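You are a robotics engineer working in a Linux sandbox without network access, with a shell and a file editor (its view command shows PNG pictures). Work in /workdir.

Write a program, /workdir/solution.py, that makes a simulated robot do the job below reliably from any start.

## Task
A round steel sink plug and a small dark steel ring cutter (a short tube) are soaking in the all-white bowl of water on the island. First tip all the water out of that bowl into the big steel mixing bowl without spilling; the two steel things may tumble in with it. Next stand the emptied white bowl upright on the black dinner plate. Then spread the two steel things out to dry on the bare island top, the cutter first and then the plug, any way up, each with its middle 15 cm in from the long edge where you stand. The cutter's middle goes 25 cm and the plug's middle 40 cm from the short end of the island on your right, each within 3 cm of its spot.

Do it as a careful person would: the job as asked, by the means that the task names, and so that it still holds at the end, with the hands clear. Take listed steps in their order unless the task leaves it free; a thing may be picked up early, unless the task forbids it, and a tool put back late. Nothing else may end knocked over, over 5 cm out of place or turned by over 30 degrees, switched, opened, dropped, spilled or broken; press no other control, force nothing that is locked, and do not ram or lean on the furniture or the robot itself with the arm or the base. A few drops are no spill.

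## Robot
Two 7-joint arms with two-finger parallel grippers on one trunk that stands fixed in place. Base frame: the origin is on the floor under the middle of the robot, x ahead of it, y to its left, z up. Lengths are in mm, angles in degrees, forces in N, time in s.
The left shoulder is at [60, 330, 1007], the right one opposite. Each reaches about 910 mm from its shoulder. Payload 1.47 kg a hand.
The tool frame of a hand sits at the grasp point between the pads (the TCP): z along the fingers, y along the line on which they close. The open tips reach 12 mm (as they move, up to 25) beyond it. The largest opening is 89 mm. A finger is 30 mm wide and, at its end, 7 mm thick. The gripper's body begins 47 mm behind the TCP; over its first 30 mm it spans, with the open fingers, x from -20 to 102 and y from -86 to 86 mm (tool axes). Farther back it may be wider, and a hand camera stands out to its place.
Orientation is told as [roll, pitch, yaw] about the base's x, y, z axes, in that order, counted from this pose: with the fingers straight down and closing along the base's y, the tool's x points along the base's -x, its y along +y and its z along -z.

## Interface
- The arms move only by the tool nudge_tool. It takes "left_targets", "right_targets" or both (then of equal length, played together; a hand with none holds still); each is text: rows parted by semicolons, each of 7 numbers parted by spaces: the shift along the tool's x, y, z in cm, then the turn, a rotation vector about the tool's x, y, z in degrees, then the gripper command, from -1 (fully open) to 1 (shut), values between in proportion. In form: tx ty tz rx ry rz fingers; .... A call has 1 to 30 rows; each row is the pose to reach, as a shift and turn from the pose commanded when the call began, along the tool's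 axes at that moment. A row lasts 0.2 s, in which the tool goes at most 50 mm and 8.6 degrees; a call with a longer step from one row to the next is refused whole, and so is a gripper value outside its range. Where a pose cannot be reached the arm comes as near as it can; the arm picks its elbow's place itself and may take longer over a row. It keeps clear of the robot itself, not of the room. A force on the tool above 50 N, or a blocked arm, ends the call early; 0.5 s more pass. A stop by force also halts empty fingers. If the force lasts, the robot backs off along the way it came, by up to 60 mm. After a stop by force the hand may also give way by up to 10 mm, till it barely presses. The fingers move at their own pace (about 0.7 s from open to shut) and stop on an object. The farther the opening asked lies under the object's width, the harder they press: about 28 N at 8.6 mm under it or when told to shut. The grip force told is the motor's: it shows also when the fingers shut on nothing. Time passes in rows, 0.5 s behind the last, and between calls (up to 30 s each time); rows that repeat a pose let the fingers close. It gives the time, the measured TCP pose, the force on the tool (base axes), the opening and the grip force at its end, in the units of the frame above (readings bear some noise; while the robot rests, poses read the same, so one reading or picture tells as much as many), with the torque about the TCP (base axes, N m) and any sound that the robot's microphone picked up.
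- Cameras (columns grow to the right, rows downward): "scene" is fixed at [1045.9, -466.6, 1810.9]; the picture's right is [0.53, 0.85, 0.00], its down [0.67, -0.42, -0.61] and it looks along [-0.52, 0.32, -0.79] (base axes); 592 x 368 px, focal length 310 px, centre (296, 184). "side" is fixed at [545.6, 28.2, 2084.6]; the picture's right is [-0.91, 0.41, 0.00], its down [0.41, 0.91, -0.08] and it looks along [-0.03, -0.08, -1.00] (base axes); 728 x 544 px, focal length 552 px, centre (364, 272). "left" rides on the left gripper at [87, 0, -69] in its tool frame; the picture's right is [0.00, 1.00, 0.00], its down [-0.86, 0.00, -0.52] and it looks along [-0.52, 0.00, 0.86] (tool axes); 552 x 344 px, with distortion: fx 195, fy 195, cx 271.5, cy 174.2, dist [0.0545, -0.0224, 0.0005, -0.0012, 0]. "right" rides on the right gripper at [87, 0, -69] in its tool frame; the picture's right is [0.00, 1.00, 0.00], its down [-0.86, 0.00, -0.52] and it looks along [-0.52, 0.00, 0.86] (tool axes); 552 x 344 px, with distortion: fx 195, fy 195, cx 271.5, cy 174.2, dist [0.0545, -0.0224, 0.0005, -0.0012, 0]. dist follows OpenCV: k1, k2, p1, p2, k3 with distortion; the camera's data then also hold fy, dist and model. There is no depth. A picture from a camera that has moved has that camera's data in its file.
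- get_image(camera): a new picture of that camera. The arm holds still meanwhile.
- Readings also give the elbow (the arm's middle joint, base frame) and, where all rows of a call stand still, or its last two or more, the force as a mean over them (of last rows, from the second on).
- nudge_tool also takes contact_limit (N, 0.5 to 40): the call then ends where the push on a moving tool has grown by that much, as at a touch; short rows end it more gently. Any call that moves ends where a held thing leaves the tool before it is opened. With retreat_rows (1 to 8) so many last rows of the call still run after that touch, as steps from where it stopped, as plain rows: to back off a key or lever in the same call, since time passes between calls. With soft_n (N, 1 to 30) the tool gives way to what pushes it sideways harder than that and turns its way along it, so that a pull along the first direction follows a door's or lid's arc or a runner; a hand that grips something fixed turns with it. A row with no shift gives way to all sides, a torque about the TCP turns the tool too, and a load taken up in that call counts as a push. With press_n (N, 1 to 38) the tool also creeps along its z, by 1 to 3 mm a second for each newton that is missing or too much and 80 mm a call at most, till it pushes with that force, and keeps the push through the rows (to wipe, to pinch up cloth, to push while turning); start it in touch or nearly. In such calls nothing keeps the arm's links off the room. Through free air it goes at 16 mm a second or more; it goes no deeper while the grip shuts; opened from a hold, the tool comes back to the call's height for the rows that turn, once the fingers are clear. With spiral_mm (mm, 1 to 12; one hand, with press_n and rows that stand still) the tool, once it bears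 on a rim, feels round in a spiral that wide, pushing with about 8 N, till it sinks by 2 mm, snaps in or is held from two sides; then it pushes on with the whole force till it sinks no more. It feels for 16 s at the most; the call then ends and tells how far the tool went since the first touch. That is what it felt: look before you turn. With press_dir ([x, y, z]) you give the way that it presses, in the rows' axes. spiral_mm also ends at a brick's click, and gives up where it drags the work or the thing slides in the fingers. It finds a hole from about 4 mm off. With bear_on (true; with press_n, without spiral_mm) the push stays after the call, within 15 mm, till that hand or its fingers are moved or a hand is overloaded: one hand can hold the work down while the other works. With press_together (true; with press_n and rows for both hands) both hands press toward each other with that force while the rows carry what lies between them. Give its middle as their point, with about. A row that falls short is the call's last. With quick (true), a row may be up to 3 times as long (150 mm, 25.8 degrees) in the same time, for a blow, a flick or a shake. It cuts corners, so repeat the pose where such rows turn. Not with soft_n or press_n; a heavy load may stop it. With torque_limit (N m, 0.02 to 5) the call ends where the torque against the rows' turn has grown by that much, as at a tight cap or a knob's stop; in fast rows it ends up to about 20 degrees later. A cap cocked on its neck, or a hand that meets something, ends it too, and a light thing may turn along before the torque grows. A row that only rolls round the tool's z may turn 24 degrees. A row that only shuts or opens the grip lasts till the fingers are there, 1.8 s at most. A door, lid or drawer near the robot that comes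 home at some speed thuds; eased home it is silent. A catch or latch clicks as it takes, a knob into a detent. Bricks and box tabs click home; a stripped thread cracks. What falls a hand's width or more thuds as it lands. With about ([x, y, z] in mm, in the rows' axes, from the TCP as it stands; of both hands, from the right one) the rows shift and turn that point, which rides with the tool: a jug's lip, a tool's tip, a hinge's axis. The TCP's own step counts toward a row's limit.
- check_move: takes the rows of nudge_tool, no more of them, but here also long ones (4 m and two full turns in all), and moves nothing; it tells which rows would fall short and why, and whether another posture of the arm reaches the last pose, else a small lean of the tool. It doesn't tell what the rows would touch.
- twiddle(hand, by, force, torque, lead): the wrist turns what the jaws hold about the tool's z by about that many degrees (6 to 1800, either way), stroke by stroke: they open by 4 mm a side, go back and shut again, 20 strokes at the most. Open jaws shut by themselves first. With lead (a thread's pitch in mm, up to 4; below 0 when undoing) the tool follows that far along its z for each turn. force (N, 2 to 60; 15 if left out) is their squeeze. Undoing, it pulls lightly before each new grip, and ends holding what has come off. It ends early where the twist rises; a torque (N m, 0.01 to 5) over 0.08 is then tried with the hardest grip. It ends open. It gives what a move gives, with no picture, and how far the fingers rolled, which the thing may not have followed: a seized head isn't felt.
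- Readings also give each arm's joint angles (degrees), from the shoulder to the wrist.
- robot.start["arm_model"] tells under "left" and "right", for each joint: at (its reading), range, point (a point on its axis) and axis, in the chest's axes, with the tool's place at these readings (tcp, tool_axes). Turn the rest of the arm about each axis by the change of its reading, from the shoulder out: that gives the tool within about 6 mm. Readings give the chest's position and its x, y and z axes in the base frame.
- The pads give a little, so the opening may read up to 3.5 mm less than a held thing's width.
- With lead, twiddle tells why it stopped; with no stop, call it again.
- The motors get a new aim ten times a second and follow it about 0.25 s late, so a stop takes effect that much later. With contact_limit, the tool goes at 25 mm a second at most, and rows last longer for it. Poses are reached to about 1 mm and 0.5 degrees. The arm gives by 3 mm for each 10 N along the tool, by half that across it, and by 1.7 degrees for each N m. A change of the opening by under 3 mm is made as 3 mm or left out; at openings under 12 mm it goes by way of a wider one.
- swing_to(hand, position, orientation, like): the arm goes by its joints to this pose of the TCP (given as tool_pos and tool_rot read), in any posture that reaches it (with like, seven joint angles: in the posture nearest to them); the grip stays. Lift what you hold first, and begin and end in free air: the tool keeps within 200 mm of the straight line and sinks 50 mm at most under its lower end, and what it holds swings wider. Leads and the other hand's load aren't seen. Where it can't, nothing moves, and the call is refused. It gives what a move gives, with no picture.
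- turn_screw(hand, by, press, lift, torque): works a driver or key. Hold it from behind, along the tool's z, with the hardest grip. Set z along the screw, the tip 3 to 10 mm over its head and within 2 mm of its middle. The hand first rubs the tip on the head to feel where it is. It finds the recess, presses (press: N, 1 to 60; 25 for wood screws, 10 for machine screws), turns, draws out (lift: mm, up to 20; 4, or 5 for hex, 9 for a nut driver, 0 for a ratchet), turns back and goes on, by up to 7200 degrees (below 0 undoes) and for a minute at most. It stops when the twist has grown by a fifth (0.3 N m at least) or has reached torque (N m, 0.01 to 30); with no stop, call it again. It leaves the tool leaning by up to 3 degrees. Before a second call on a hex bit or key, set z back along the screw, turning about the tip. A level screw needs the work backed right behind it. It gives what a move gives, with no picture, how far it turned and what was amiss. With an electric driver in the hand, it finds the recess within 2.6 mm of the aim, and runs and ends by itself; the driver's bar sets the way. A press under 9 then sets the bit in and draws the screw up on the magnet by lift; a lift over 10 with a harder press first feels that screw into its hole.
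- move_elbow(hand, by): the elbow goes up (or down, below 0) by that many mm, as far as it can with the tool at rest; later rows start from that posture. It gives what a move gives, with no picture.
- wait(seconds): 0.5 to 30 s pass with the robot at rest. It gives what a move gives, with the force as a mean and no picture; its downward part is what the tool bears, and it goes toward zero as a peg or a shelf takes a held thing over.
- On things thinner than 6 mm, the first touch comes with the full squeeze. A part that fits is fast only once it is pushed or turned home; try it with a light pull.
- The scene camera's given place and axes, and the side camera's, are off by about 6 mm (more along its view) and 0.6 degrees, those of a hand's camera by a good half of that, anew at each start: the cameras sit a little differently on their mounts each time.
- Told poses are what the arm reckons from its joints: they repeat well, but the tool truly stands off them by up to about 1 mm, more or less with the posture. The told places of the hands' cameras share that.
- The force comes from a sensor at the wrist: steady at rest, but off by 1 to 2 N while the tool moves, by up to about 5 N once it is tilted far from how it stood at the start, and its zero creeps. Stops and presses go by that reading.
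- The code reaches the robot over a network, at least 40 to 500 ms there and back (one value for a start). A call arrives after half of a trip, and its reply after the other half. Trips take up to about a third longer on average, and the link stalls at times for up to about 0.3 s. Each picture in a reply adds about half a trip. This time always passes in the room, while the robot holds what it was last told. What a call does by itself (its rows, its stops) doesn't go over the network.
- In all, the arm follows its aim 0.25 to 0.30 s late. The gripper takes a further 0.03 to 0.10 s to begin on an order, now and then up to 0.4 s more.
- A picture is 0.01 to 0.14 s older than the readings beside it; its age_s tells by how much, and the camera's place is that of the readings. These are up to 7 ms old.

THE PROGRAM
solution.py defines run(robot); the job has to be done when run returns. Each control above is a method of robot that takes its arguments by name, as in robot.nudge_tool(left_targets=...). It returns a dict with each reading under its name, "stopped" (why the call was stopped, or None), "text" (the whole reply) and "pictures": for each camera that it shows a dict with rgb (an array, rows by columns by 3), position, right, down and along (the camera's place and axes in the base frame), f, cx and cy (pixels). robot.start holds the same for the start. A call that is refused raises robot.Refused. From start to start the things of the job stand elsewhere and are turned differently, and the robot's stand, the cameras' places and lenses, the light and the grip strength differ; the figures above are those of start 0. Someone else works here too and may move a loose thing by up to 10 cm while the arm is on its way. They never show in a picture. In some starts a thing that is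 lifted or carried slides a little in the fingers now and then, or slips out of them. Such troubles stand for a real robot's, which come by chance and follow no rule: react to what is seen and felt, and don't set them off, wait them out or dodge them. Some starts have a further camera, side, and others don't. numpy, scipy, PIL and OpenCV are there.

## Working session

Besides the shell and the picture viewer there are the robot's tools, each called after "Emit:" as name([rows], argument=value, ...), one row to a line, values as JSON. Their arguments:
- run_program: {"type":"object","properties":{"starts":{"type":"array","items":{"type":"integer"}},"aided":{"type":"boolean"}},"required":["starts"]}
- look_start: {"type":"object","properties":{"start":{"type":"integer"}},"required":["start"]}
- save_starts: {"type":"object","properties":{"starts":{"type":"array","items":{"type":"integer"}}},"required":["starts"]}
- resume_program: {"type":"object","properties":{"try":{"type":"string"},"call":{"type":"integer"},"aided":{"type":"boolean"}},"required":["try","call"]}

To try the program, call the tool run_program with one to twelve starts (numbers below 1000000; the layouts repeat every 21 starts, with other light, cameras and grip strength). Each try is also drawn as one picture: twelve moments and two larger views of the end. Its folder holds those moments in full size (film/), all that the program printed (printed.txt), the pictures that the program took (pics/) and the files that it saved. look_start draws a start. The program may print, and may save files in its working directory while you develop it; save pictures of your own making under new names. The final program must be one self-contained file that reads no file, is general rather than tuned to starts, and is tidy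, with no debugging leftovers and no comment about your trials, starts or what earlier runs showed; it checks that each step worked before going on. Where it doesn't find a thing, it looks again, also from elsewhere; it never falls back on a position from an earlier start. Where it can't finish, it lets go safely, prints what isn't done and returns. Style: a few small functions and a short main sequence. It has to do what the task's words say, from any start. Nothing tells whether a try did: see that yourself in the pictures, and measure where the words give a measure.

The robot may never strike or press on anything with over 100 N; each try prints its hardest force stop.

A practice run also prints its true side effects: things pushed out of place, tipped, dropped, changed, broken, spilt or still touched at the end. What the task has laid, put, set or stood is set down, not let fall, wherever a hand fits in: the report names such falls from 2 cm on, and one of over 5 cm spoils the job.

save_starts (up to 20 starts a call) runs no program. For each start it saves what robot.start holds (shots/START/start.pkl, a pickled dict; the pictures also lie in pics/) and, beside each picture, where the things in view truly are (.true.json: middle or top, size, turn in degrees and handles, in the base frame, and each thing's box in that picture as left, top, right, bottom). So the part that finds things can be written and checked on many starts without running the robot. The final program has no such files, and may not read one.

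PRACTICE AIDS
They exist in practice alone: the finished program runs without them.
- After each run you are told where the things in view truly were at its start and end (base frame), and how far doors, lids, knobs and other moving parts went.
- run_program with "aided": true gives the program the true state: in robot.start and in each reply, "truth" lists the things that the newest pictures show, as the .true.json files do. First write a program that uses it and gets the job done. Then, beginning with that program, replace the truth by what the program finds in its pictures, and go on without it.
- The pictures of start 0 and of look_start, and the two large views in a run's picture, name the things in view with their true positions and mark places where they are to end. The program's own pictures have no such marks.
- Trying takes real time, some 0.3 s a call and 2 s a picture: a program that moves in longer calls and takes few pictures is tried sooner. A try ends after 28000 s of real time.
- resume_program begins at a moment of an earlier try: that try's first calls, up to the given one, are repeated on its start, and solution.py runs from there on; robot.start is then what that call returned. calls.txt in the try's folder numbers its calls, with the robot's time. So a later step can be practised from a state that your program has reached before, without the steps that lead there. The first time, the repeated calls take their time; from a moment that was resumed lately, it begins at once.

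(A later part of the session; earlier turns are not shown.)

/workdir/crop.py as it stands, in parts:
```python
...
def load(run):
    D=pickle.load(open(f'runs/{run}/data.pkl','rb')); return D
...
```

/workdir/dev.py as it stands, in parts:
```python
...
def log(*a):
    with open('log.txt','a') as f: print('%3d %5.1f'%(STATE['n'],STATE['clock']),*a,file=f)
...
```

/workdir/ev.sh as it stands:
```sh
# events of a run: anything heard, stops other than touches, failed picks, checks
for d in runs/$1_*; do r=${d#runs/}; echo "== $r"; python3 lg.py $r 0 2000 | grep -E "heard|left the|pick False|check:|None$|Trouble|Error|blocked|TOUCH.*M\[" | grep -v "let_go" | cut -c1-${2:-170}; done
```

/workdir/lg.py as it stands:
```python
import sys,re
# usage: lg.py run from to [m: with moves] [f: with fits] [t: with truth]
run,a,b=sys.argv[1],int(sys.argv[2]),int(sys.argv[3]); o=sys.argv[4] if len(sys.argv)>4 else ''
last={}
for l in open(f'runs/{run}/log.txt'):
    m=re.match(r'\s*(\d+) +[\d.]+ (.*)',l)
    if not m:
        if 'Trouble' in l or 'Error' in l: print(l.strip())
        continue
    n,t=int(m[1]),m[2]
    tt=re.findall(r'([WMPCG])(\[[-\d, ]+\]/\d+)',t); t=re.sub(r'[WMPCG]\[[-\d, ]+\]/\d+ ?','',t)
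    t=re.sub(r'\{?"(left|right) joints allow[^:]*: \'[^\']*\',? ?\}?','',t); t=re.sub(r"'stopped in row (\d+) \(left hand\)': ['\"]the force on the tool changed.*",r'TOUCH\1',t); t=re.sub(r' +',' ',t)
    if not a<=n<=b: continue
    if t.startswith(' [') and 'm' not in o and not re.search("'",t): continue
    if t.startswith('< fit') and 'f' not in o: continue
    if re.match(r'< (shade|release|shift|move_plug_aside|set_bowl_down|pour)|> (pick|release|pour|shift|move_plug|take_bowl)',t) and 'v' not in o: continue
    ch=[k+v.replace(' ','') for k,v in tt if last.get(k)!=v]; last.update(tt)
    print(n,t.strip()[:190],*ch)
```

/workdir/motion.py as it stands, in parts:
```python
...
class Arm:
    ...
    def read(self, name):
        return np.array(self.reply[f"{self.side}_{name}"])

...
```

Emit:
run_program(starts=[17,18,19,20,0,22,23,53], aided=true)

```text
start 17: the program ran to its end; ended at 455 s after 246 calls; force stops 0; side effects: none; picture: runs/021_start17/film.png
truly, at the start (base frame, mm): cereal bowl middle [560.0, -30.0, 934.0], turned -90.0 degrees; steel mixing bowl middle [473.0, 389.0, 962.0], turned 152.0 degrees; dinner plate middle [780.0, -100.0, 912.0], turned -90.0 degrees; dark steel cookie cutter middle [560.0, -52.0, 930.0], turned -90.0 degrees; concrete island top top [764.0, 630.0, 900.0], turned -90.0 degrees; plug middle [560.0, -30.0, 921.0], turned -90.0 degrees
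truly, at the end (base frame, mm): cereal bowl middle [783.0, -98.0, 940.0], turned -81.0 degrees; steel mixing bowl middle [473.0, 388.0, 962.0], turned 153.0 degrees; dinner plate middle [780.0, -100.0, 912.0], turned -90.0 degrees; dark steel cookie cutter middle [484.0, -209.0, 910.0], turned -141.0 degrees; concrete island top top [764.0, 630.0, 900.0], turned -90.0 degrees; plug middle [480.0, -62.0, 913.0], turned -64.0 degrees
truly, parts that move: top right island unit pan drawer slides from 0 (shut) to 685 (open) mm: 0 at the start, 0 to 0 on the way, 0 at the end; middle right island unit pan drawer slides from 0 (shut) to 685 (open) mm: 0 at the start, 0 to 0 on the way, 0 at the end; right middle island unit door turns from 0 (shut) to 108 (open) degrees: 0 at the start, 0 to 0 on the way, 0 at the end

start 18: the program ran to its end; ended at 291 s after 167 calls; force stops 0; side effects: none; picture: runs/021_start18/film.png
truly, at the start (base frame, mm): cereal bowl middle [560.0, 70.0, 934.0], turned -90.0 degrees; steel mixing bowl middle [489.0, 327.0, 962.0], turned -99.0 degrees; dinner plate middle [780.0, 0.0, 912.0], turned -90.0 degrees; dark steel cookie cutter middle [560.0, 48.0, 930.0], turned -90.0 degrees; concrete island top top [764.0, 730.0, 900.0], turned -90.0 degrees; plug middle [560.0, 70.0, 921.0], turned -90.0 degrees
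truly, at the end (base frame, mm): cereal bowl middle [788.0, 4.0, 940.0], turned -88.0 degrees; steel mixing bowl middle [489.0, 327.0, 962.0], turned -99.0 degrees; dinner plate middle [780.0, 0.0, 912.0], turned -90.0 degrees; dark steel cookie cutter middle [484.0, -112.0, 910.0], turned 44.0 degrees; plug middle [482.0, 39.0, 913.0], turned -165.0 degrees
truly, parts that move: top right island unit pan drawer slides from 0 (shut) to 685 (open) mm: 0 at the start, 0 to 0 on the way, 0 at the end; middle right island unit pan drawer slides from 0 (shut) to 685 (open) mm: 0 at the start, 0 to 0 on the way, 0 at the end

start 19: the program ran to its end; ended at 289 s after 165 calls; force stops 0; side effects: none; picture: runs/021_start19/film.png
truly, at the start (base frame, mm): cereal bowl middle [560.0, -30.0, 934.0], turned -90.0 degrees; steel mixing bowl middle [483.0, 255.0, 962.0], turned 177.0 degrees; dinner plate middle [780.0, -100.0, 912.0], turned -90.0 degrees; dark steel cookie cutter middle [560.0, -52.0, 930.0], turned -90.0 degrees; concrete island top top [764.0, 630.0, 900.0], turned -90.0 degrees; plug middle [560.0, -30.0, 921.0], turned -90.0 degrees
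truly, at the end (base frame, mm): cereal bowl middle [783.0, -95.0, 940.0], turned -81.0 degrees; steel mixing bowl middle [483.0, 255.0, 962.0], turned 177.0 degrees; dinner plate middle [780.0, -100.0, 912.0], turned -90.0 degrees; dark steel cookie cutter middle [482.0, -211.0, 910.0], turned -52.0 degrees; concrete island top top [764.0, 630.0, 900.0], turned -90.0 degrees; plug middle [479.0, -61.0, 913.0], turned -58.0 degrees
truly, parts that move: top right island unit pan drawer slides from 0 (shut) to 685 (open) mm: 0 at the start, 0 to 0 on the way, 0 at the end; middle right island unit pan drawer slides from 0 (shut) to 685 (open) mm: 0 at the start, 0 to 0 on the way, 0 at the end

start 20: the program ran to its end; ended at 353 s after 201 calls; force stops 0; side effects: none; picture: runs/021_start20/film.png
truly, at the start (base frame, mm): cereal bowl middle [560.0, 20.0, 934.0], turned -90.0 degrees; steel mixing bowl middle [474.0, 460.0, 962.0], turned -84.0 degrees; dinner plate middle [780.0, -50.0, 912.0], turned -90.0 degrees; dark steel cookie cutter middle [560.0, -2.0, 930.0], turned -90.0 degrees; concrete island top top [764.0, 680.0, 900.0], turned -90.0 degrees; plug middle [560.0, 20.0, 921.0], turned -90.0 degrees
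truly, at the end (base frame, mm): cereal bowl middle [790.0, -53.0, 940.0], turned -83.0 degrees; steel mixing bowl middle [473.0, 460.0, 962.0], turned -84.0 degrees; dinner plate middle [780.0, -50.0, 912.0], turned -90.0 degrees; dark steel cookie cutter middle [481.0, -163.0, 910.0], turned 131.0 degrees; concrete island top top [764.0, 680.0, 900.0], turned -90.0 degrees; plug middle [481.0, -12.0, 913.0], turned -108.0 degrees
truly, parts that move: top right island unit pan drawer slides from 0 (shut) to 685 (open) mm: 0 at the start, 0 to 0 on the way, 0 at the end; middle right island unit pan drawer slides from 0 (shut) to 685 (open) mm: 0 at the start, 0 to 0 on the way, 0 at the end; right middle island unit door turns from 0 (shut) to 108 (open) degrees: 0 at the start, 0 to 0 on the way, 0 at the end

start 0: the program ran to its end; ended at 315 s after 165 calls; force stops 0; side effects: none; picture: runs/021_start0/film.png
truly, at the start (base frame, mm): cereal bowl middle [610.0, -30.0, 934.0], turned -90.0 degrees; steel mixing bowl middle [516.0, 305.0, 962.0], turned -73.0 degrees; dinner plate middle [830.0, -100.0, 912.0], turned -90.0 degrees; dark steel cookie cutter middle [610.0, -52.0, 930.0], turned -90.0 degrees; concrete island top top [814.0, 630.0, 900.0], turned -90.0 degrees; plug middle [610.0, -30.0, 921.0], turned -90.0 degrees
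truly, at the end (base frame, mm): cereal bowl middle [820.0, -91.0, 940.0], turned -86.0 degrees; steel mixing bowl middle [516.0, 306.0, 962.0], turned -73.0 degrees; dinner plate middle [830.0, -100.0, 912.0], turned -90.0 degrees; dark steel cookie cutter middle [539.0, -220.0, 910.0], turned -49.0 degrees; concrete island top top [814.0, 630.0, 900.0], turned -90.0 degrees; plug middle [530.0, -61.0, 913.0], turned 23.0 degrees
truly, parts that move: top right island unit pan drawer slides from 0 (shut) to 685 (open) mm: 0 at the start, 0 to 0 on the way, 0 at the end; middle right island unit pan drawer slides from 0 (shut) to 685 (open) mm: 0 at the start, 0 to 0 on the way, 0 at the end

start 22: the program ran to its end; ended at 526 s after 545 calls; force stops 0; side effects: none; picture: runs/021_start22/film.png
truly, at the start (base frame, mm): cereal bowl middle [610.0, 20.0, 934.0], turned -90.0 degrees; steel mixing bowl middle [545.0, 312.0, 962.0], turned 96.0 degrees; dinner plate middle [830.0, -50.0, 912.0], turned -90.0 degrees; dark steel cookie cutter middle [610.0, -2.0, 930.0], turned -90.0 degrees; concrete island top top [814.0, 680.0, 900.0], turned -90.0 degrees; plug middle [610.0, 20.0, 921.0], turned -90.0 degrees
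truly, at the end (base frame, mm): cereal bowl middle [826.0, -42.0, 940.0], turned -87.0 degrees; steel mixing bowl middle [544.0, 314.0, 962.0], turned 95.0 degrees; dinner plate middle [830.0, -50.0, 912.0], turned -90.0 degrees; dark steel cookie cutter middle [514.0, -139.0, 910.0], turned -144.0 degrees; concrete island top top [814.0, 680.0, 900.0], turned -90.0 degrees; plug middle [533.0, 335.0, 917.0], turned -149.0 degrees
truly, parts that move: top right island unit pan drawer slides from 0 (shut) to 685 (open) mm: 0 at the start, 0 to 0 on the way, 0 at the end; middle right island unit pan drawer slides from 0 (shut) to 685 (open) mm: 0 at the start, 0 to 0 on the way, 0 at the end
Stopped: the cutter is not on its spot. Not done: lay out the cutter; lay out the plug.

start 23: the program ran to its end; ended at 291 s after 166 calls; force stops 0; side effects: none; picture: runs/021_start23/film.png
truly, at the start (base frame, mm): cereal bowl middle [610.0, 70.0, 934.0], turned -90.0 degrees; steel mixing bowl middle [535.0, 370.0, 962.0], turned 106.0 degrees; dinner plate middle [737.0, -166.0, 912.0], turned 92.0 degrees; dark steel cookie cutter middle [610.0, 48.0, 930.0], turned -90.0 degrees; concrete island top top [814.0, 730.0, 900.0], turned -90.0 degrees; plug middle [610.0, 70.0, 921.0], turned -90.0 degrees
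truly, at the end (base frame, mm): cereal bowl middle [737.0, -166.0, 940.0], turned -106.0 degrees; steel mixing bowl middle [535.0, 370.0, 962.0], turned 106.0 degrees; dinner plate middle [737.0, -166.0, 912.0], turned 92.0 degrees; dark steel cookie cutter middle [523.0, -109.0, 910.0], turned 137.0 degrees; concrete island top top [814.0, 730.0, 900.0], turned -90.0 degrees; plug middle [532.0, 36.0, 913.0], turned 35.0 degrees
truly, parts that move: top right island unit pan drawer slides from 0 (shut) to 685 (open) mm: 0 at the start, 0 to 0 on the way, 0 at the end

start 53: the program ran to its end; ended at 481 s after 276 calls; force stops 0; side effects: mixing bowl was pushed out of place; picture: runs/021_start53/film.png
truly, at the start (base frame, mm): cereal bowl middle [560.0, -30.0, 934.0], turned -90.0 degrees; steel mixing bowl middle [536.0, 533.0, 963.0], turned 117.0 degrees; dinner plate middle [780.0, -100.0, 912.0], turned -90.0 degrees; dark steel cookie cutter middle [560.0, -52.0, 930.0], turned -90.0 degrees; concrete island top top [764.0, 630.0, 900.0], turned -90.0 degrees; plug middle [560.0, -30.0, 921.0], turned -90.0 degrees
truly, at the end (base frame, mm): cereal bowl middle [780.0, -97.0, 940.0], turned -80.0 degrees; steel mixing bowl middle [507.0, 571.0, 962.0], turned 40.0 degrees; dinner plate middle [780.0, -100.0, 912.0], turned -90.0 degrees; dark steel cookie cutter middle [478.0, -211.0, 910.0], turned 128.0 degrees; concrete island top top [764.0, 630.0, 900.0], turned -90.0 degrees; plug middle [482.0, -64.0, 913.0], turned 125.0 degrees; teaspoon middle [740.0, 140.0, 907.0], turned -10.0 degrees; tumbler middle [900.0, 70.0, 946.0], turned -90.0 degrees
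truly, parts that move: top right island unit pan drawer slides from 0 (shut) to 685 (open) mm: 0 at the start, 0 to 0 on the way, 0 at the end; middle right island unit pan drawer slides from 0 (shut) to 685 (open) mm: 0 at the start, 0 to 0 on the way, 0 at the end
Stopped: the hand cannot get to [ 485.  -67. 1080.]. Not done: lay out the plug.
The hand is not clear: the hand cannot get to [ 485.  -67. 1100.].
```

```bash
cd /workdir && python3 lg.py 021_start22 95 300 | cut -c1-210 | head -70
```

```text
104 < locate [546.4 314.6] W[546,293,1091]/1 M[544,314,962]/0 P[830,-50,912]/0 C[557,275,914]/90 G[533,335,917]/180
113 < spot_steel {plug:[535.46 334.61 929.91 0.04 0.06 -1. ] cutter:[559.53 274.67 914.4 0.08 -1. 0. ]}
113 < covered False
114 < plan_grasp ([556.7 277.8 931.9] R(y94 l8) 20)
122 < pick True C[554,275,950]/90
127 [ 532 -159 968] F [0.3, 0.1, -0.3] gap 0.0 q [29, 32, 22, 81, -15, 54, 8] 'stopped in row 17 (left hand)': 'the held thing left the tool; the commanded pose is now the measured o'} C[514,-139,910]/89
138 < spot_steel {cutter:[ 515.34 -140.13 910. 0.6 -0.8 0. ]} C[514,-139,910]/90
138 < covered False
139 check: left hand would fall short: row 1 (row 1: the arm is stretched; short by 8.0 mm and 3.0 degrees; another posture of the arm reaches the last pose)
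140 check: left hand would fall short: row 1 (row 1: the arm is stretched; short by 8.0 mm and 3.0 degrees; another posture of the arm reaches the last pose)
141 check: left hand would fall short: row 1 (row 1: the arm is stretched; short by 7.0 mm and 3.0 degrees; another posture of the arm reaches the last pose)
142 check: left hand would fall short: row 1 (row 1: the arm is stretched; short by 8.0 mm and 3.0 degrees; another posture of the arm reaches the last pose)
143 check: left hand would fall short: row 1 (row 1: the arm is stretched; short by 8.0 mm and 3.0 degrees; another posture of the arm reaches the last pose)
144 check: left hand would fall short: row 1 (row 1: the arm is stretched; short by 8.0 mm and 3.0 degrees; another posture of the arm reaches the last pose)
145 check: left hand would fall short: row 1 (row 1: the arm is stretched; short by 6.0 mm and 2.0 degrees; another posture of the arm reaches the last pose)
146 check: left hand would fall short: row 1 (row 1: the arm is stretched; short by 6.0 mm and 2.0 degrees; another posture of the arm reaches the last pose)
147 check: left hand would fall short: row 1 (row 1: the arm is stretched; short by 6.0 mm and 3.0 degrees; another posture of the arm reaches the last pose)
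148 check: left hand would fall short: row 1 (row 1: the arm is stretched; short by 9.0 mm and 4.0 degrees; another posture of the arm reaches the last pose)
149 check: left hand would fall short: row 1 (row 1: the arm is stretched; short by 7.0 mm and 3.0 degrees; another posture of the arm reaches the last pose)
150 check: left hand would fall short: row 1 (row 1: the arm is stretched; short by 6.0 mm and 2.0 degrees; another posture of the arm reaches the last pose)
150 < plan_grasp None
161 < spot_steel {cutter:[ 515.71 -140.07 910. -0.6 0.8 0. ]}
161 < covered False
162 check: left hand would fall short: row 1 (row 1: the arm is stretched; short by 8.0 mm and 3.0 degrees; another posture of the arm reaches the last pose)
163 check: left hand would fall short: row 1 (row 1: the arm is stretched; short by 7.0 mm and 3.0 degrees; another posture of the arm reaches the last pose)
164 check: left hand would fall short: row 1 (row 1: the arm is stretched; short by 6.0 mm and 2.0 degrees; another posture of the arm reaches the last pose)
165 check: left hand would fall short: row 1 (row 1: the arm is stretched; short by 7.0 mm and 3.0 degrees; another posture of the arm reaches the last pose)
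166 check: left hand would fall short: row 1 (row 1: the arm is stretched; short by 6.0 mm and 2.0 degrees; another posture of the arm reaches the last pose)
167 check: left hand would fall short: row 1 (row 1: the arm is stretched; short by 7.0 mm and 3.0 degrees; another posture of the arm reaches the last pose)
168 check: left hand would fall short: row 1 (row 1: the arm is stretched; short by 6.0 mm and 2.0 degrees; another posture of the arm reaches the last pose)
169 check: left hand would fall short: row 1 (row 1: the arm is stretched; short by 6.0 mm and 2.0 degrees; another posture of the arm reaches the last pose)
170 check: left hand would fall short: row 1 (row 1: the arm is stretched; short by 8.0 mm and 4.0 degrees; another posture of the arm reaches the last pose)
171 check: left hand would fall short: row 1 (row 1: the arm is stretched; short by 6.0 mm and 3.0 degrees; another posture of the arm reaches the last pose)
172 check: left hand would fall short: row 1 (row 1: the arm is stretched; short by 7.0 mm and 3.0 degrees; another posture of the arm reaches the last pose)
173 check: left hand would fall short: row 1 (row 1: the arm is stretched; short by 8.0 mm and 3.0 degrees; another posture of the arm reaches the last pose)
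173 < plan_grasp None
184 < spot_steel {cutter:[ 515.5 -140.12 910. -0.6 0.8 0. ]}
184 < covered False
185 check: left hand would fall short: row 1 (row 1: the arm is stretched; short by 8.0 mm and 3.0 degrees; another posture of the arm reaches the last pose)
186 check: left hand would fall short: row 1 (row 1: the arm is stretched; short by 8.0 mm and 3.0 degrees; another posture of the arm reaches the last pose)
187 check: left hand would fall short: row 1 (row 1: the arm is stretched; short by 8.0 mm and 3.0 degrees; another posture of the arm reaches the last pose)
188 check: left hand would fall short: row 1 (row 1: the arm is stretched; short by 8.0 mm and 3.0 degrees; another posture of the arm reaches the last pose)
189 check: left hand would fall short: row 1 (row 1: the arm is stretched; short by 7.0 mm and 3.0 degrees; another posture of the arm reaches the last pose)
190 check: left hand would fall short: row 1 (row 1: the arm is stretched; short by 7.0 mm and 3.0 degrees; another posture of the arm reaches the last pose)
191 check: left hand would fall short: row 1 (row 1: the arm is stretched; short by 8.0 mm and 4.0 degrees; another posture of the arm reaches the last pose)
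192 check: left hand would fall short: row 1 (row 1: the arm is stretched; short by 7.0 mm and 3.0 degrees; another posture of the arm reaches the last pose)
193 check: left hand would fall short: row 1 (row 1: the arm is stretched; short by 7.0 mm and 3.0 degrees; another posture of the arm reaches the last pose)
194 check: left hand would fall short: row 1 (row 1: the arm is stretched; short by 8.0 mm and 3.0 degrees; another posture of the arm reaches the last pose)
195 check: left hand would fall short: row 1 (row 1: the arm is stretched; short by 7.0 mm and 3.0 degrees; another posture of the arm reaches the last pose)
196 check: left hand would fall short: row 1 (row 1: the arm is stretched; short by 6.0 mm and 2.0 degrees; another posture of the arm reaches the last pose)
196 < plan_grasp None
207 < spot_steel {cutter:[ 516.16 -140.14 910. 0.59 -0.81 0. ]}
207 < covered False
208 check: left hand would fall short: row 1 (row 1: the arm is stretched; short by 7.0 mm and 3.0 degrees; another posture of the arm reaches the last pose)
209 check: left hand would fall short: row 1 (row 1: the arm is stretched; short by 6.0 mm and 2.0 degrees; another posture of the arm reaches the last pose)
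210 check: left hand would fall short: row 1 (row 1: the arm is stretched; short by 7.0 mm and 3.0 degrees; another posture of the arm reaches the last pose)
211 check: left hand would fall short: row 1 (row 1: the arm is stretched; short by 6.0 mm and 2.0 degrees; another posture of the arm reaches the last pose)
212 check: left hand would fall short: row 1 (row 1: the arm is stretched; short by 7.0 mm and 3.0 degrees; another posture of the arm reaches the last pose)
213 check: left hand would fall short: row 1 (row 1: the arm is stretched; short by 6.0 mm and 2.0 degrees; another posture of the arm reaches the last pose)
214 check: left hand would fall short: row 1 (row 1: the arm is stretched; short by 7.0 mm and 3.0 degrees; another posture of the arm reaches the last pose)
215 check: left hand would fall short: row 1 (row 1: the arm is stretched; short by 6.0 mm and 2.0 degrees; another posture of the arm reaches the last pose)
216 check: left hand would fall short: row 1 (row 1: the arm is stretched; short by 7.0 mm and 3.0 degrees; another posture of the arm reaches the last pose)
217 check: left hand would fall short: row 1 (row 1: the arm is stretched; short by 6.0 mm and 2.0 degrees; another posture of the arm reaches the last pose)
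218 check: left hand would fall short: row 1 (row 1: the arm is stretched; short by 7.0 mm and 3.0 degrees; another posture of the arm reaches the last pose)
219 check: left hand would fall short: row 1 (row 1: the arm is stretched; short by 7.0 mm and 3.0 degrees; another posture of the arm reaches the last pose)
219 < plan_grasp None
230 < spot_steel {cutter:[ 515.6 -140.09 910. -0.59 0.81 0. ]}
230 < covered False
231 check: left hand would fall short: row 1 (row 1: the arm is stretched; short by 7.0 mm and 3.0 degrees; another posture of the arm reaches the last pose)
232 check: left hand would fall short: row 1 (row 1: the arm is stretched; short by 8.0 mm and 3.0 degrees; another posture of the arm reaches the last pose)
```

```bash
cd /workdir && python3 lg.py 021_start53 0 70 m | cut -c1-200 | tail -62; python3 lg.py 021_start53 255 300 m | cut -c1-220
```

```text
3 [ -30 -840 1180] F [-0.5, 0.0, -0.4] gap 88.9 q [-98, 14, -2, 63, 0, 102, -90] W[560,-30,934]/0 M[536,533,963]/180 P[780,-100,912]/0 C[560,-52,930]/0 G[560,-30,921]/0
4 [ 450 300 1231] F [0.0, -0.1, 0.0] gap 88.9 q [3, -31, 2, 111, -1, 75, 5]
4 < spot_dishes ([557.7 -34.4] [ 781.7 -104.4] [531.5 524.7] True)
4 < spot_corner [ 328.3 -463.7 0.3]
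6 [ 436 -87 1208] F [-0.6, 0.4, 0.0] gap 88.9 q [39, -4, -3, 98, 40, 63, -65]
9 [ 566 -26 1209] F [-0.8, 0.1, -0.2] gap 88.9 q [28, 15, -10, 73, 45, 78, -74]
10 < spot_corner [ 328.5 -463. -0.1]
10 < find_corner [ 329. -461.7 -0.3]
10 > right_mixing_bowl (. [531.5 524.7] [ 329. -461.7 -0.3])
12 [ 517 517 1188] F [-0.4, -0.1, 0.2] gap 88.9 q [-4, -15, -15, 104, -5, 66, 4]
13 [ 518 520 1190] F [-0.4, 0.0, 0.0] gap 88.9 q [-4, -15, -15, 104, -6, 65, 4]
16 < locate [539.6 530.5]
18 [ 540 531 1070] F [-0.4, -0.3, 0.1] gap 0.0 q [-6, 8, -18, 90, 3, 82, -2]
19 [ 540 530 1048] F [-0.5, 0.2, 0.3] gap 0.0 q [-6, 9, -18, 94, 3, 78, -2] TOUCH14
20 [ 397 688 1048] F [0.8, -2.7, 11.8] gap 0.0 q [-19, 3, -29, 101, 2, 77, -25] M[395,680,962]/180
21 [ 395 688 1080] F [-0.5, 0.1, -0.1] gap 0.0 q [-19, 3, -29, 96, 1, 82, -25] M[395,680,963]/180
23 [ 395 688 1099] F [-0.3, 0.1, -0.5] gap 0.0 q [-19, 3, -29, 92, 2, 86, -25]
25 [ 392 671 1191] F [-0.2, 0.1, -0.4] gap 0.0 q [-20, -19, -20, 107, -10, 66, 7]
28 < locate [397.7 681.5]
30 [ 229 683 1130] F [-0.1, 0.0, -0.1] gap 88.9 q [-19, -55, -68, 143, 52, 58, -21]
31 [ 227 682 1130] F [-0.1, 0.0, -0.1] gap 88.9 q [-19, -56, -68, 144, 54, 57, -22]
33 [226 682 933] F [-0.2, -0.1, -0.3] gap 88.9 q [0, -61, -104, 146, 43, 53, -47]
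34 [287 682 934] F [-0.2, -0.1, -0.3] gap 88.9 q [9, -65, -102, 147, 50, 42, -51]
35 [285 682 945] F [0.0, 0.2, -0.5] gap 88.9 q [7, -64, -100, 148, 51, 42, -50]
36 [ 395 681 1118] F [-0.4, -0.6, -1.8] gap 16.5 q [25, -78, -79, 141, 80, 29, -61] M[497,665,1041]/125
37 [ 395 682 1119] F [-0.6, -0.4, -0.2] gap 16.1 q [25, -78, -80, 141, 79, 30, -61] M[497,668,1042]/124
38 [ 395 682 1185] F [-0.1, 0.3, -4.0] gap 15.2 q [25, -75, -70, 138, 85, 26, -57] M[493,677,1102]/121
39 [ 474 537 1174] F [-1.3, 0.3, -3.8] gap 15.2 q [28, -24, -64, 108, 31, 74, 4] M[453,551,1048]/62
40 [ 538 408 1166] F [-0.5, 0.4, -3.4] gap 15.6 q [56, 8, -65, 81, -4, 94, -11] M[534,533,1133]/15
41 [ 539 409 1042] F [-0.4, 0.2, 0.2] gap 0.0 q [58, 0, -62, 105, -12, 74, -2] 'stopped in row 14 (left hand)': 'the held thing left the tool; the commanded pose is now the measured o'} M[517,554,969]
42 [539 408 990] F [-0.4, 0.2, -0.1] gap 0.0 q [56, 2, -62, 113, -10, 65, -2] M[508,560,962]/0
43 [539 408 990] F [0.1, -2.0, 2.1] gap 21.6 q [56, 2, -62, 112, -10, 65, -2] M[508,566,962]/0
44 [539 409 989] F [-0.5, -0.8, 0.8] gap 31.7 q [56, 3, -62, 113, -10, 65, -2] M[507,571,962]/0
46 [ 539 391 1078] F [0.0, -0.1, -0.1] gap 31.7 q [57, 0, -58, 100, -12, 80, -1]
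46 < right_mixing_bowl [539.6 530.5]
48 [ 538 387 1100] F [-0.1, 0.1, -0.3] gap 31.7 q [56, 0, -58, 96, -11, 84, -1]
50 [ 525 525 1111] F [-0.1, 0.2, 0.1] gap 31.7 q [44, -27, -54, 115, -31, 59, 22]
53 < locate [508.2 570.4]
55 [ 465 133 1101] F [0.1, 0.0, -0.1] gap 31.7 q [84, -32, -44, 120, -31, 67, -49]
56 [ 452 44 1100] F [-0.2, 0.1, 0.0] gap 31.7 q [97, -27, -49, 119, -29, 59, -69]
58 [ 475 25 1034] F [-0.1, 0.0, -0.2] gap 31.7 q [103, -20, -60, 123, -26, 46, -71]
61 < locate [557.4 -30.5]
63 [ 484 22 1005] F [-0.2, 0.0, 0.1] gap 31.7 q [106, -15, -66, 125, -23, 40, -74]
64 [503 8 950] F [-0.1, 0.2, -0.2] gap 31.7 q [141, -9, -104, 126, -17, 30, -78]
65 [504 8 949] F [0.0, 0.0, -0.1] gap 13.6 q [141, -10, -104, 125, -18, 31, -78] W[561,-33,934]/0 C[560,-55,930]/0 G[561,-33,922]/0
67 [503 9 975] F [0.0, 0.0, -4.5] gap 13.6 q [128, -5, -92, 124, -9, 34, -84] W[559,-32,960]/0 C[559,-54,956]/0 G[560,-32,948]/0
67 < take_bowl [557.4 -30.5]
69 [ 503 9 1108] F [-0.6, 0.0, -4.3] gap 13.6 q [110, -14, -67, 107, -17, 56, -79] W[559,-32,1092]/0 C[559,-54,1088]/0 G[560,-32,1080]/0
255 [ 455 83 1066] F [0.1, 0.4, -0.1] gap 88.9 q [88, -32, -46, 128, -34, 53, 25] W[780,-97,940]/0 M[507,571,962]/0 P[780,-100,912]/0 C[478,-211,910]/90 G[488,95,913]/0
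257 [ 494 108 1065] F [0.0, 0.2, -0.2] gap 88.9 q [90, -31, -53, 125, -33, 52, 19]
259 [ 450 36 1066] F [0.2, 0.6, 0.0] gap 88.9 q [93, -26, -47, 125, -32, 51, 28]
260 < spot_steel {plug:[488.62 93.68 903. 0.02 -0.01 1. ]}
261 < plan_grasp ([484.2 88.5 935.1] R(y-136 l1) 19)
263 [ 450 36 1071] F [-0.3, 0.1, -0.3] gap 88.9 q [93, -26, -47, 125, -31, 52, 28]
265 [ 485 88 1069] F [-0.1, 0.3, -0.4] gap 33.7 q [138, -37, -82, 94, -36, 93, -80]
266 [485 88 970] F [-0.1, 0.5, -0.1] gap 33.7 q [136, -42, -86, 108, -42, 80, -76]
267 [485 89 935] F [-0.1, 0.2, 0.0] gap 33.7 q [136, -44, -90, 111, -45, 76, -75]
268 [485 89 935] F [0.2, -0.3, 0.2] gap 20.9 q [136, -44, -90, 111, -45, 76, -75] G[490,93,913]/0
269 [485 88 970] F [-0.1, 0.4, -0.8] gap 20.9 q [136, -42, -87, 108, -42, 80, -76] G[489,92,948]/0
269 < pick True
270 [486 -68 968] F [0.0, 0.1, -0.6] gap 20.9 q [175, -39, -113, 86, -37, 78, 22] G[482,-64,946]/1
271 [486 -68 935] F [0.2, 0.3, 0.2] gap 20.9 q [175, -41, -114, 90, -39, 74, 23] TOUCH18 G[483,-64,914]/1
272 [486 -68 935] F [-0.4, 0.5, 0.0] gap 33.2 q [175, -41, -114, 90, -39, 74, 23] G[482,-64,913]/0
274 [486 -67 975] F [-0.2, 0.4, 0.1] gap 33.2 q [175, -39, -112, 86, -37, 80, 22]
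275 check: left hand would fall short: row 1 (row 1: joint 1 at its end (1 is at the shoulder); short by 30.0 mm and 0.0 degrees; another posture of the arm reaches the last pose)
275 > let_go (. [557.4 -30.5])
276 check: left hand would fall short: row 1 (row 1: joint 1 at its end (1 is at the shoulder); short by 42.0 mm and 0.0 degrees; another posture of the arm reaches the last pose)
276 END
```

```bash
cd /workdir && python3 lg.py 021_start53 110 256 | cut -c1-230 | grep -v "check:" | head -70; sh ev.sh 021 | grep -v check: | cut -c1-250
```

```text
118 < spot_steel {plug:[481.58 585.56 917.55 0.39 -0.05 0.92]} W[780,-97,940]/0 M[507,571,962]/0 P[780,-100,912]/0 C[559,-54,1088]/0 G[560,-32,1080]/0
119 < plan_grasp ([495.6 580. 948.3] R(y-76 l22) 19)
128 < pick True
144 < locate [507.5 571. ]
153 < spot_steel {plug:[531.5 557.07 908.2 -0.12 0.04 0.99] cutter:[460.44 574.53 914.4 0.09 1. 0. ]}
153 < covered False
154 < plan_grasp ([465.9 574. 937.9] R(y-5 l2) 30)
162 < pick True
182 < spot_steel {cutter:[ 468.51 -197.81 910. 0.8 0.6 0. ]} C[468,-196,910]/90
182 < covered False
193 < plan_grasp ([ 467.2 -196.1 928. ] R(y-53 l7) 30)
201 < pick True C[468,-196,945]/90
217 < spot_steel {cutter:[ 479.15 -211.68 910. 0.79 0.61 0. ]} C[478,-211,910]/90
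217 < lay_out [507.5 571. ]
217 > lay_out (. plug [507.5 571. ] [481.4 -62.6 900. ] [507.5 571. ])
225 < locate [507.4 570.6]
234 < spot_steel {plug:[531.6 557.04 907.52 -0.1 0.05 0.99]}
235 < plan_grasp ([524. 560. 938.9] R(y163 l6) 19)
244 < pick True
249 [490 60 968] F [-0.1, 0.4, 0.0] gap 0.0 q [96, 18, -71, 108, 19, 67, -25] 'stopped in row 18 (left hand)': 'the held thing left the tool; the commanded pose is now the measured o'} G[488,95,913]/0
== 021_start0
== 021_start17
126 [472 39 968] F [0.5, -0.3, 0.4] gap 0.0 q [50, -9, -17, 137, 17, 24, -33] 'stopped in row 10 (left hand)': 'the held thing left the tool; the commanded pose is now th
187 [470 361 972] F [0.3, -0.2, 0.1] gap 0.0 q [31, -16, -32, 130, -11, 61, 86] 'stopped in row 8 (left hand)': 'the held thing left the tool; the commanded pose is now t
187 < pick False
== 021_start18
== 021_start19
== 021_start20
== 021_start22
127 [ 532 -159 968] F [0.3, 0.1, -0.3] gap 0.0 q [29, 32, 22, 81, -15, 54, 8] 'stopped in row 17 (left hand)': 'the held thing left the tool; the commanded pose is now th
150 < plan_grasp None
173 < plan_grasp None
196 < plan_grasp None
219 < plan_grasp None
242 < plan_grasp None
265 < plan_grasp None
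288 < plan_grasp None
311 < plan_grasp None
334 < plan_grasp None
357 < plan_grasp None
380 < plan_grasp None
403 < plan_grasp None
426 < plan_grasp None
449 < plan_grasp None
472 < plan_grasp None
495 < plan_grasp None
518 < plan_grasp None
541 < plan_grasp None
== 021_start23
== 021_start53
41 [ 539 409 1042] F [-0.4, 0.2, 0.2] gap 0.0 q [58, 0, -62, 105, -12, 74, -2] 'stopped in row 14 (left hand)': 'the held thing left the tool; the commanded pose is now t
249 [490 60 968] F [-0.1, 0.4, 0.0] gap 0.0 q [96, 18, -71, 108, 19, 67, -25] 'stopped in row 18 (left hand)': 'the held thing left the tool; the commanded pose is now th
```

```bash
cd /workdir && cat kin.py | head -60; python3 - <<'EOF'
import pickle
s=pickle.load(open('shots/0/start.pkl','rb'))
print(s['arm_model']['left'])
EOF
```

```text
import numpy as np,pickle
from scipy.spatial.transform import Rotation as Rot
from scipy.optimize import least_squares
class Kin:
    def __init__(s,start,side):
        m=start['arm_model'][side]; s.at=np.array(m['at']); s.rng=np.array(m['range']); s.pt=np.array(m['point']); s.ax=np.array(m['axis']); s.ax/=np.linalg.norm(s.ax,axis=1)[:,None]
        s.tcp=np.array(m['tcp']); s.R=np.array(m['tool_axes']).T; s.c=np.array(start['chest position'])
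    def fk(s,q):
        R=np.eye(3);t=s.c.copy();P=[];A=[]
        for p,a,d in zip(s.pt,s.ax,np.radians(q-s.at)):
            P.append(R@p+t);A.append(R@a)
            K=np.array([[0,-a[2],a[1]],[a[2],0,-a[0]],[-a[1],a[0],0]]); Q=np.eye(3)+np.sin(d)*K+(1-np.cos(d))*K@K
            t=t+R@(p-Q@p);R=R@Q
        return R@s.tcp+t,R@s.R,np.array(P),np.array(A)
    def ik(s,q,p,R,it=30):
        q=np.array(q,float)
        for _ in range(it):
            pp,RR,P,A=s.fk(q)
            e=np.r_[(p-pp)/300,Rot.from_matrix(R@RR.T).as_rotvec()]
            if np.linalg.norm(e)<1e-3: break
            J=np.vstack([np.cross(A,pp-P).T/300,A.T])
            dq=np.degrees(J.T@np.linalg.solve(J@J.T+1e-3*np.eye(6),e)); dq*=min(1,10/np.abs(dq).max())
            q=np.clip(q+dq,s.rng[:,0],s.rng[:,1])
        return q,np.linalg.norm(e)*300
def unit(a): return np.array([np.cos(np.radians(a)),np.sin(np.radians(a)),0])
def turn(axis,deg): return Rot.from_rotvec(np.radians(deg)*np.array(axis,float)).as_matrix()
Z=np.array([0,0,1.])
def down(cam_az):
    x=unit(cam_az); return np.stack([x,np.cross(-Z,x),-Z],1)
def rim(c,az,sgn=1,lean=17,r=70.5,z=960):
    R=turn(unit(az+90),lean)@down(az+90*sgn)
    return np.array([c[0],c[1],z])+r*unit(az),R
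{'at': [37.34, -10.0, 3.64, 67.13, 0.75, 122.85, -138.68], 'range': [[-175.0, 175.0], [-116.0, 118.0], [-175.0, 175.0], [-3.0, 181.0], [-175.0, 175.0], [-95.0, 178.0], [-175.0, 175.0]], 'point': [[60.0, 330.0, 0.0], [60.0, 330.0, 0.0], [19.5, 360.9, 288.5], [58.5, 326.9, 297.6], [242.3, 163.9, 548.6], [242.3, 163.9, 548.6], [299.4, 113.7, 451.6]], 'axis': [[0.0, 0.0, -1.0], [0.6065, 0.795, 0.0], [0.1381, -0.1053, -0.9848], [0.655, 0.7555, 0.011], [-0.6308, 0.5548, -0.5425], [0.6604, 0.7509, 0.0001], [-0.0001, 0.0, 1.0]], 'slides': [False, False, False, False, False, False, False], 'tcp': [299.4, 113.7, 301.8], 'tool_axes': [[-1.0, 0.0001, -0.0001], [0.0001, 1.0, 0.0], [0.0001, 0.0, -1.0]]}
```

```bash
cd /workdir && python3 - <<'EOF'
import glob,re,numpy as np
for d in sorted(glob.glob('runs/01[2348]_*')+glob.glob('runs/021_*')):
    qs=[eval(m) for m in re.findall(r' q (\[[^\]]*\])',open(d+'/log.txt').read())][1:]
    q=np.array(qs)
    print(d[5:],' '.join('%d..%d'%(a,b) for a,b in zip(q.min(0),q.max(0))))
EOF
python3 lg.py 021_start17 120 200 | cut -c1-200
```

```text
012_start10 -14..38 -34..43 -29..19 56..141 -35..84 7..124 -90..97
012_start12 -23..56 -49..42 -65..25 55..152 -26..57 28..111 -107..124
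012_start2 -23..35 -34..45 -22..51 56..151 -22..81 18..122 -90..106
012_start3 -23..39 -46..43 -40..60 44..150 -30..77 29..142 -145..142
012_start6 -32..43 -41..38 -28..34 65..147 -25..79 24..123 -90..113
012_start7 -23..43 -52..36 -46..22 66..153 -26..75 28..124 -89..80
012_start8 -27..38 -31..45 -28..18 58..138 -26..85 30..124 -91..39
012_start9 -25..57 -41..36 -50..7 66..144 -31..83 28..124 -142..115
121 < pick True W[783,-98,940]/0 M[473,388,962]/0 P[780,-100,912]/0 C[562,-55,1087]/1 G[562,-33,1079]/1
126 [472 39 968] F [0.5, -0.3, 0.4] gap 0.0 q [50, -9, -17, 137, 17, 24, -33] 'stopped in row 10 (left hand)': 'the held thing left the tool; the commanded pose is now the measured o'} C[463,85,910]/9
137 < spot_steel {cutter:[463.3 84.32 910. 0.77 0.63 0. ]} C[462,86,910]/90
137 < covered False
138 < plan_grasp ([462.8 83.9 927.1] R(y-141 l1) 20)
146 < pick True C[464,86,945]/90
162 < spot_steel {cutter:[ 484.79 -211.05 910. -0.62 0.78 0. ]} C[484,-209,910]/90
162 < lay_out [474.4 387. ]
162 > lay_out (. plug [474.4 387. ] [479.2 -61.9 900. ] [474.4 387. ])
169 < locate [474.1 386.7]
178 < spot_steel {plug:[470.33 356.65 929.73 0.04 0.03 -1. ]}
179 < plan_grasp ([470.7 361.1 937.7] R(y81 l3) 68)
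187 [470 361 972] F [0.3, -0.2, 0.1] gap 0.0 q [31, -16, -32, 130, -11, 61, 86] 'stopped in row 8 (left hand)': 'the held thing left the tool; the commanded pose is now the measured o'}
187 < pick False
194 < locate [474.2 386.7]Traceback (most recent call last):
  File "<stdin>", line 3, in <module>
FileNotFoundError: [Errno 2] No such file or directory: 'runs/013_start4/log.txt'
```

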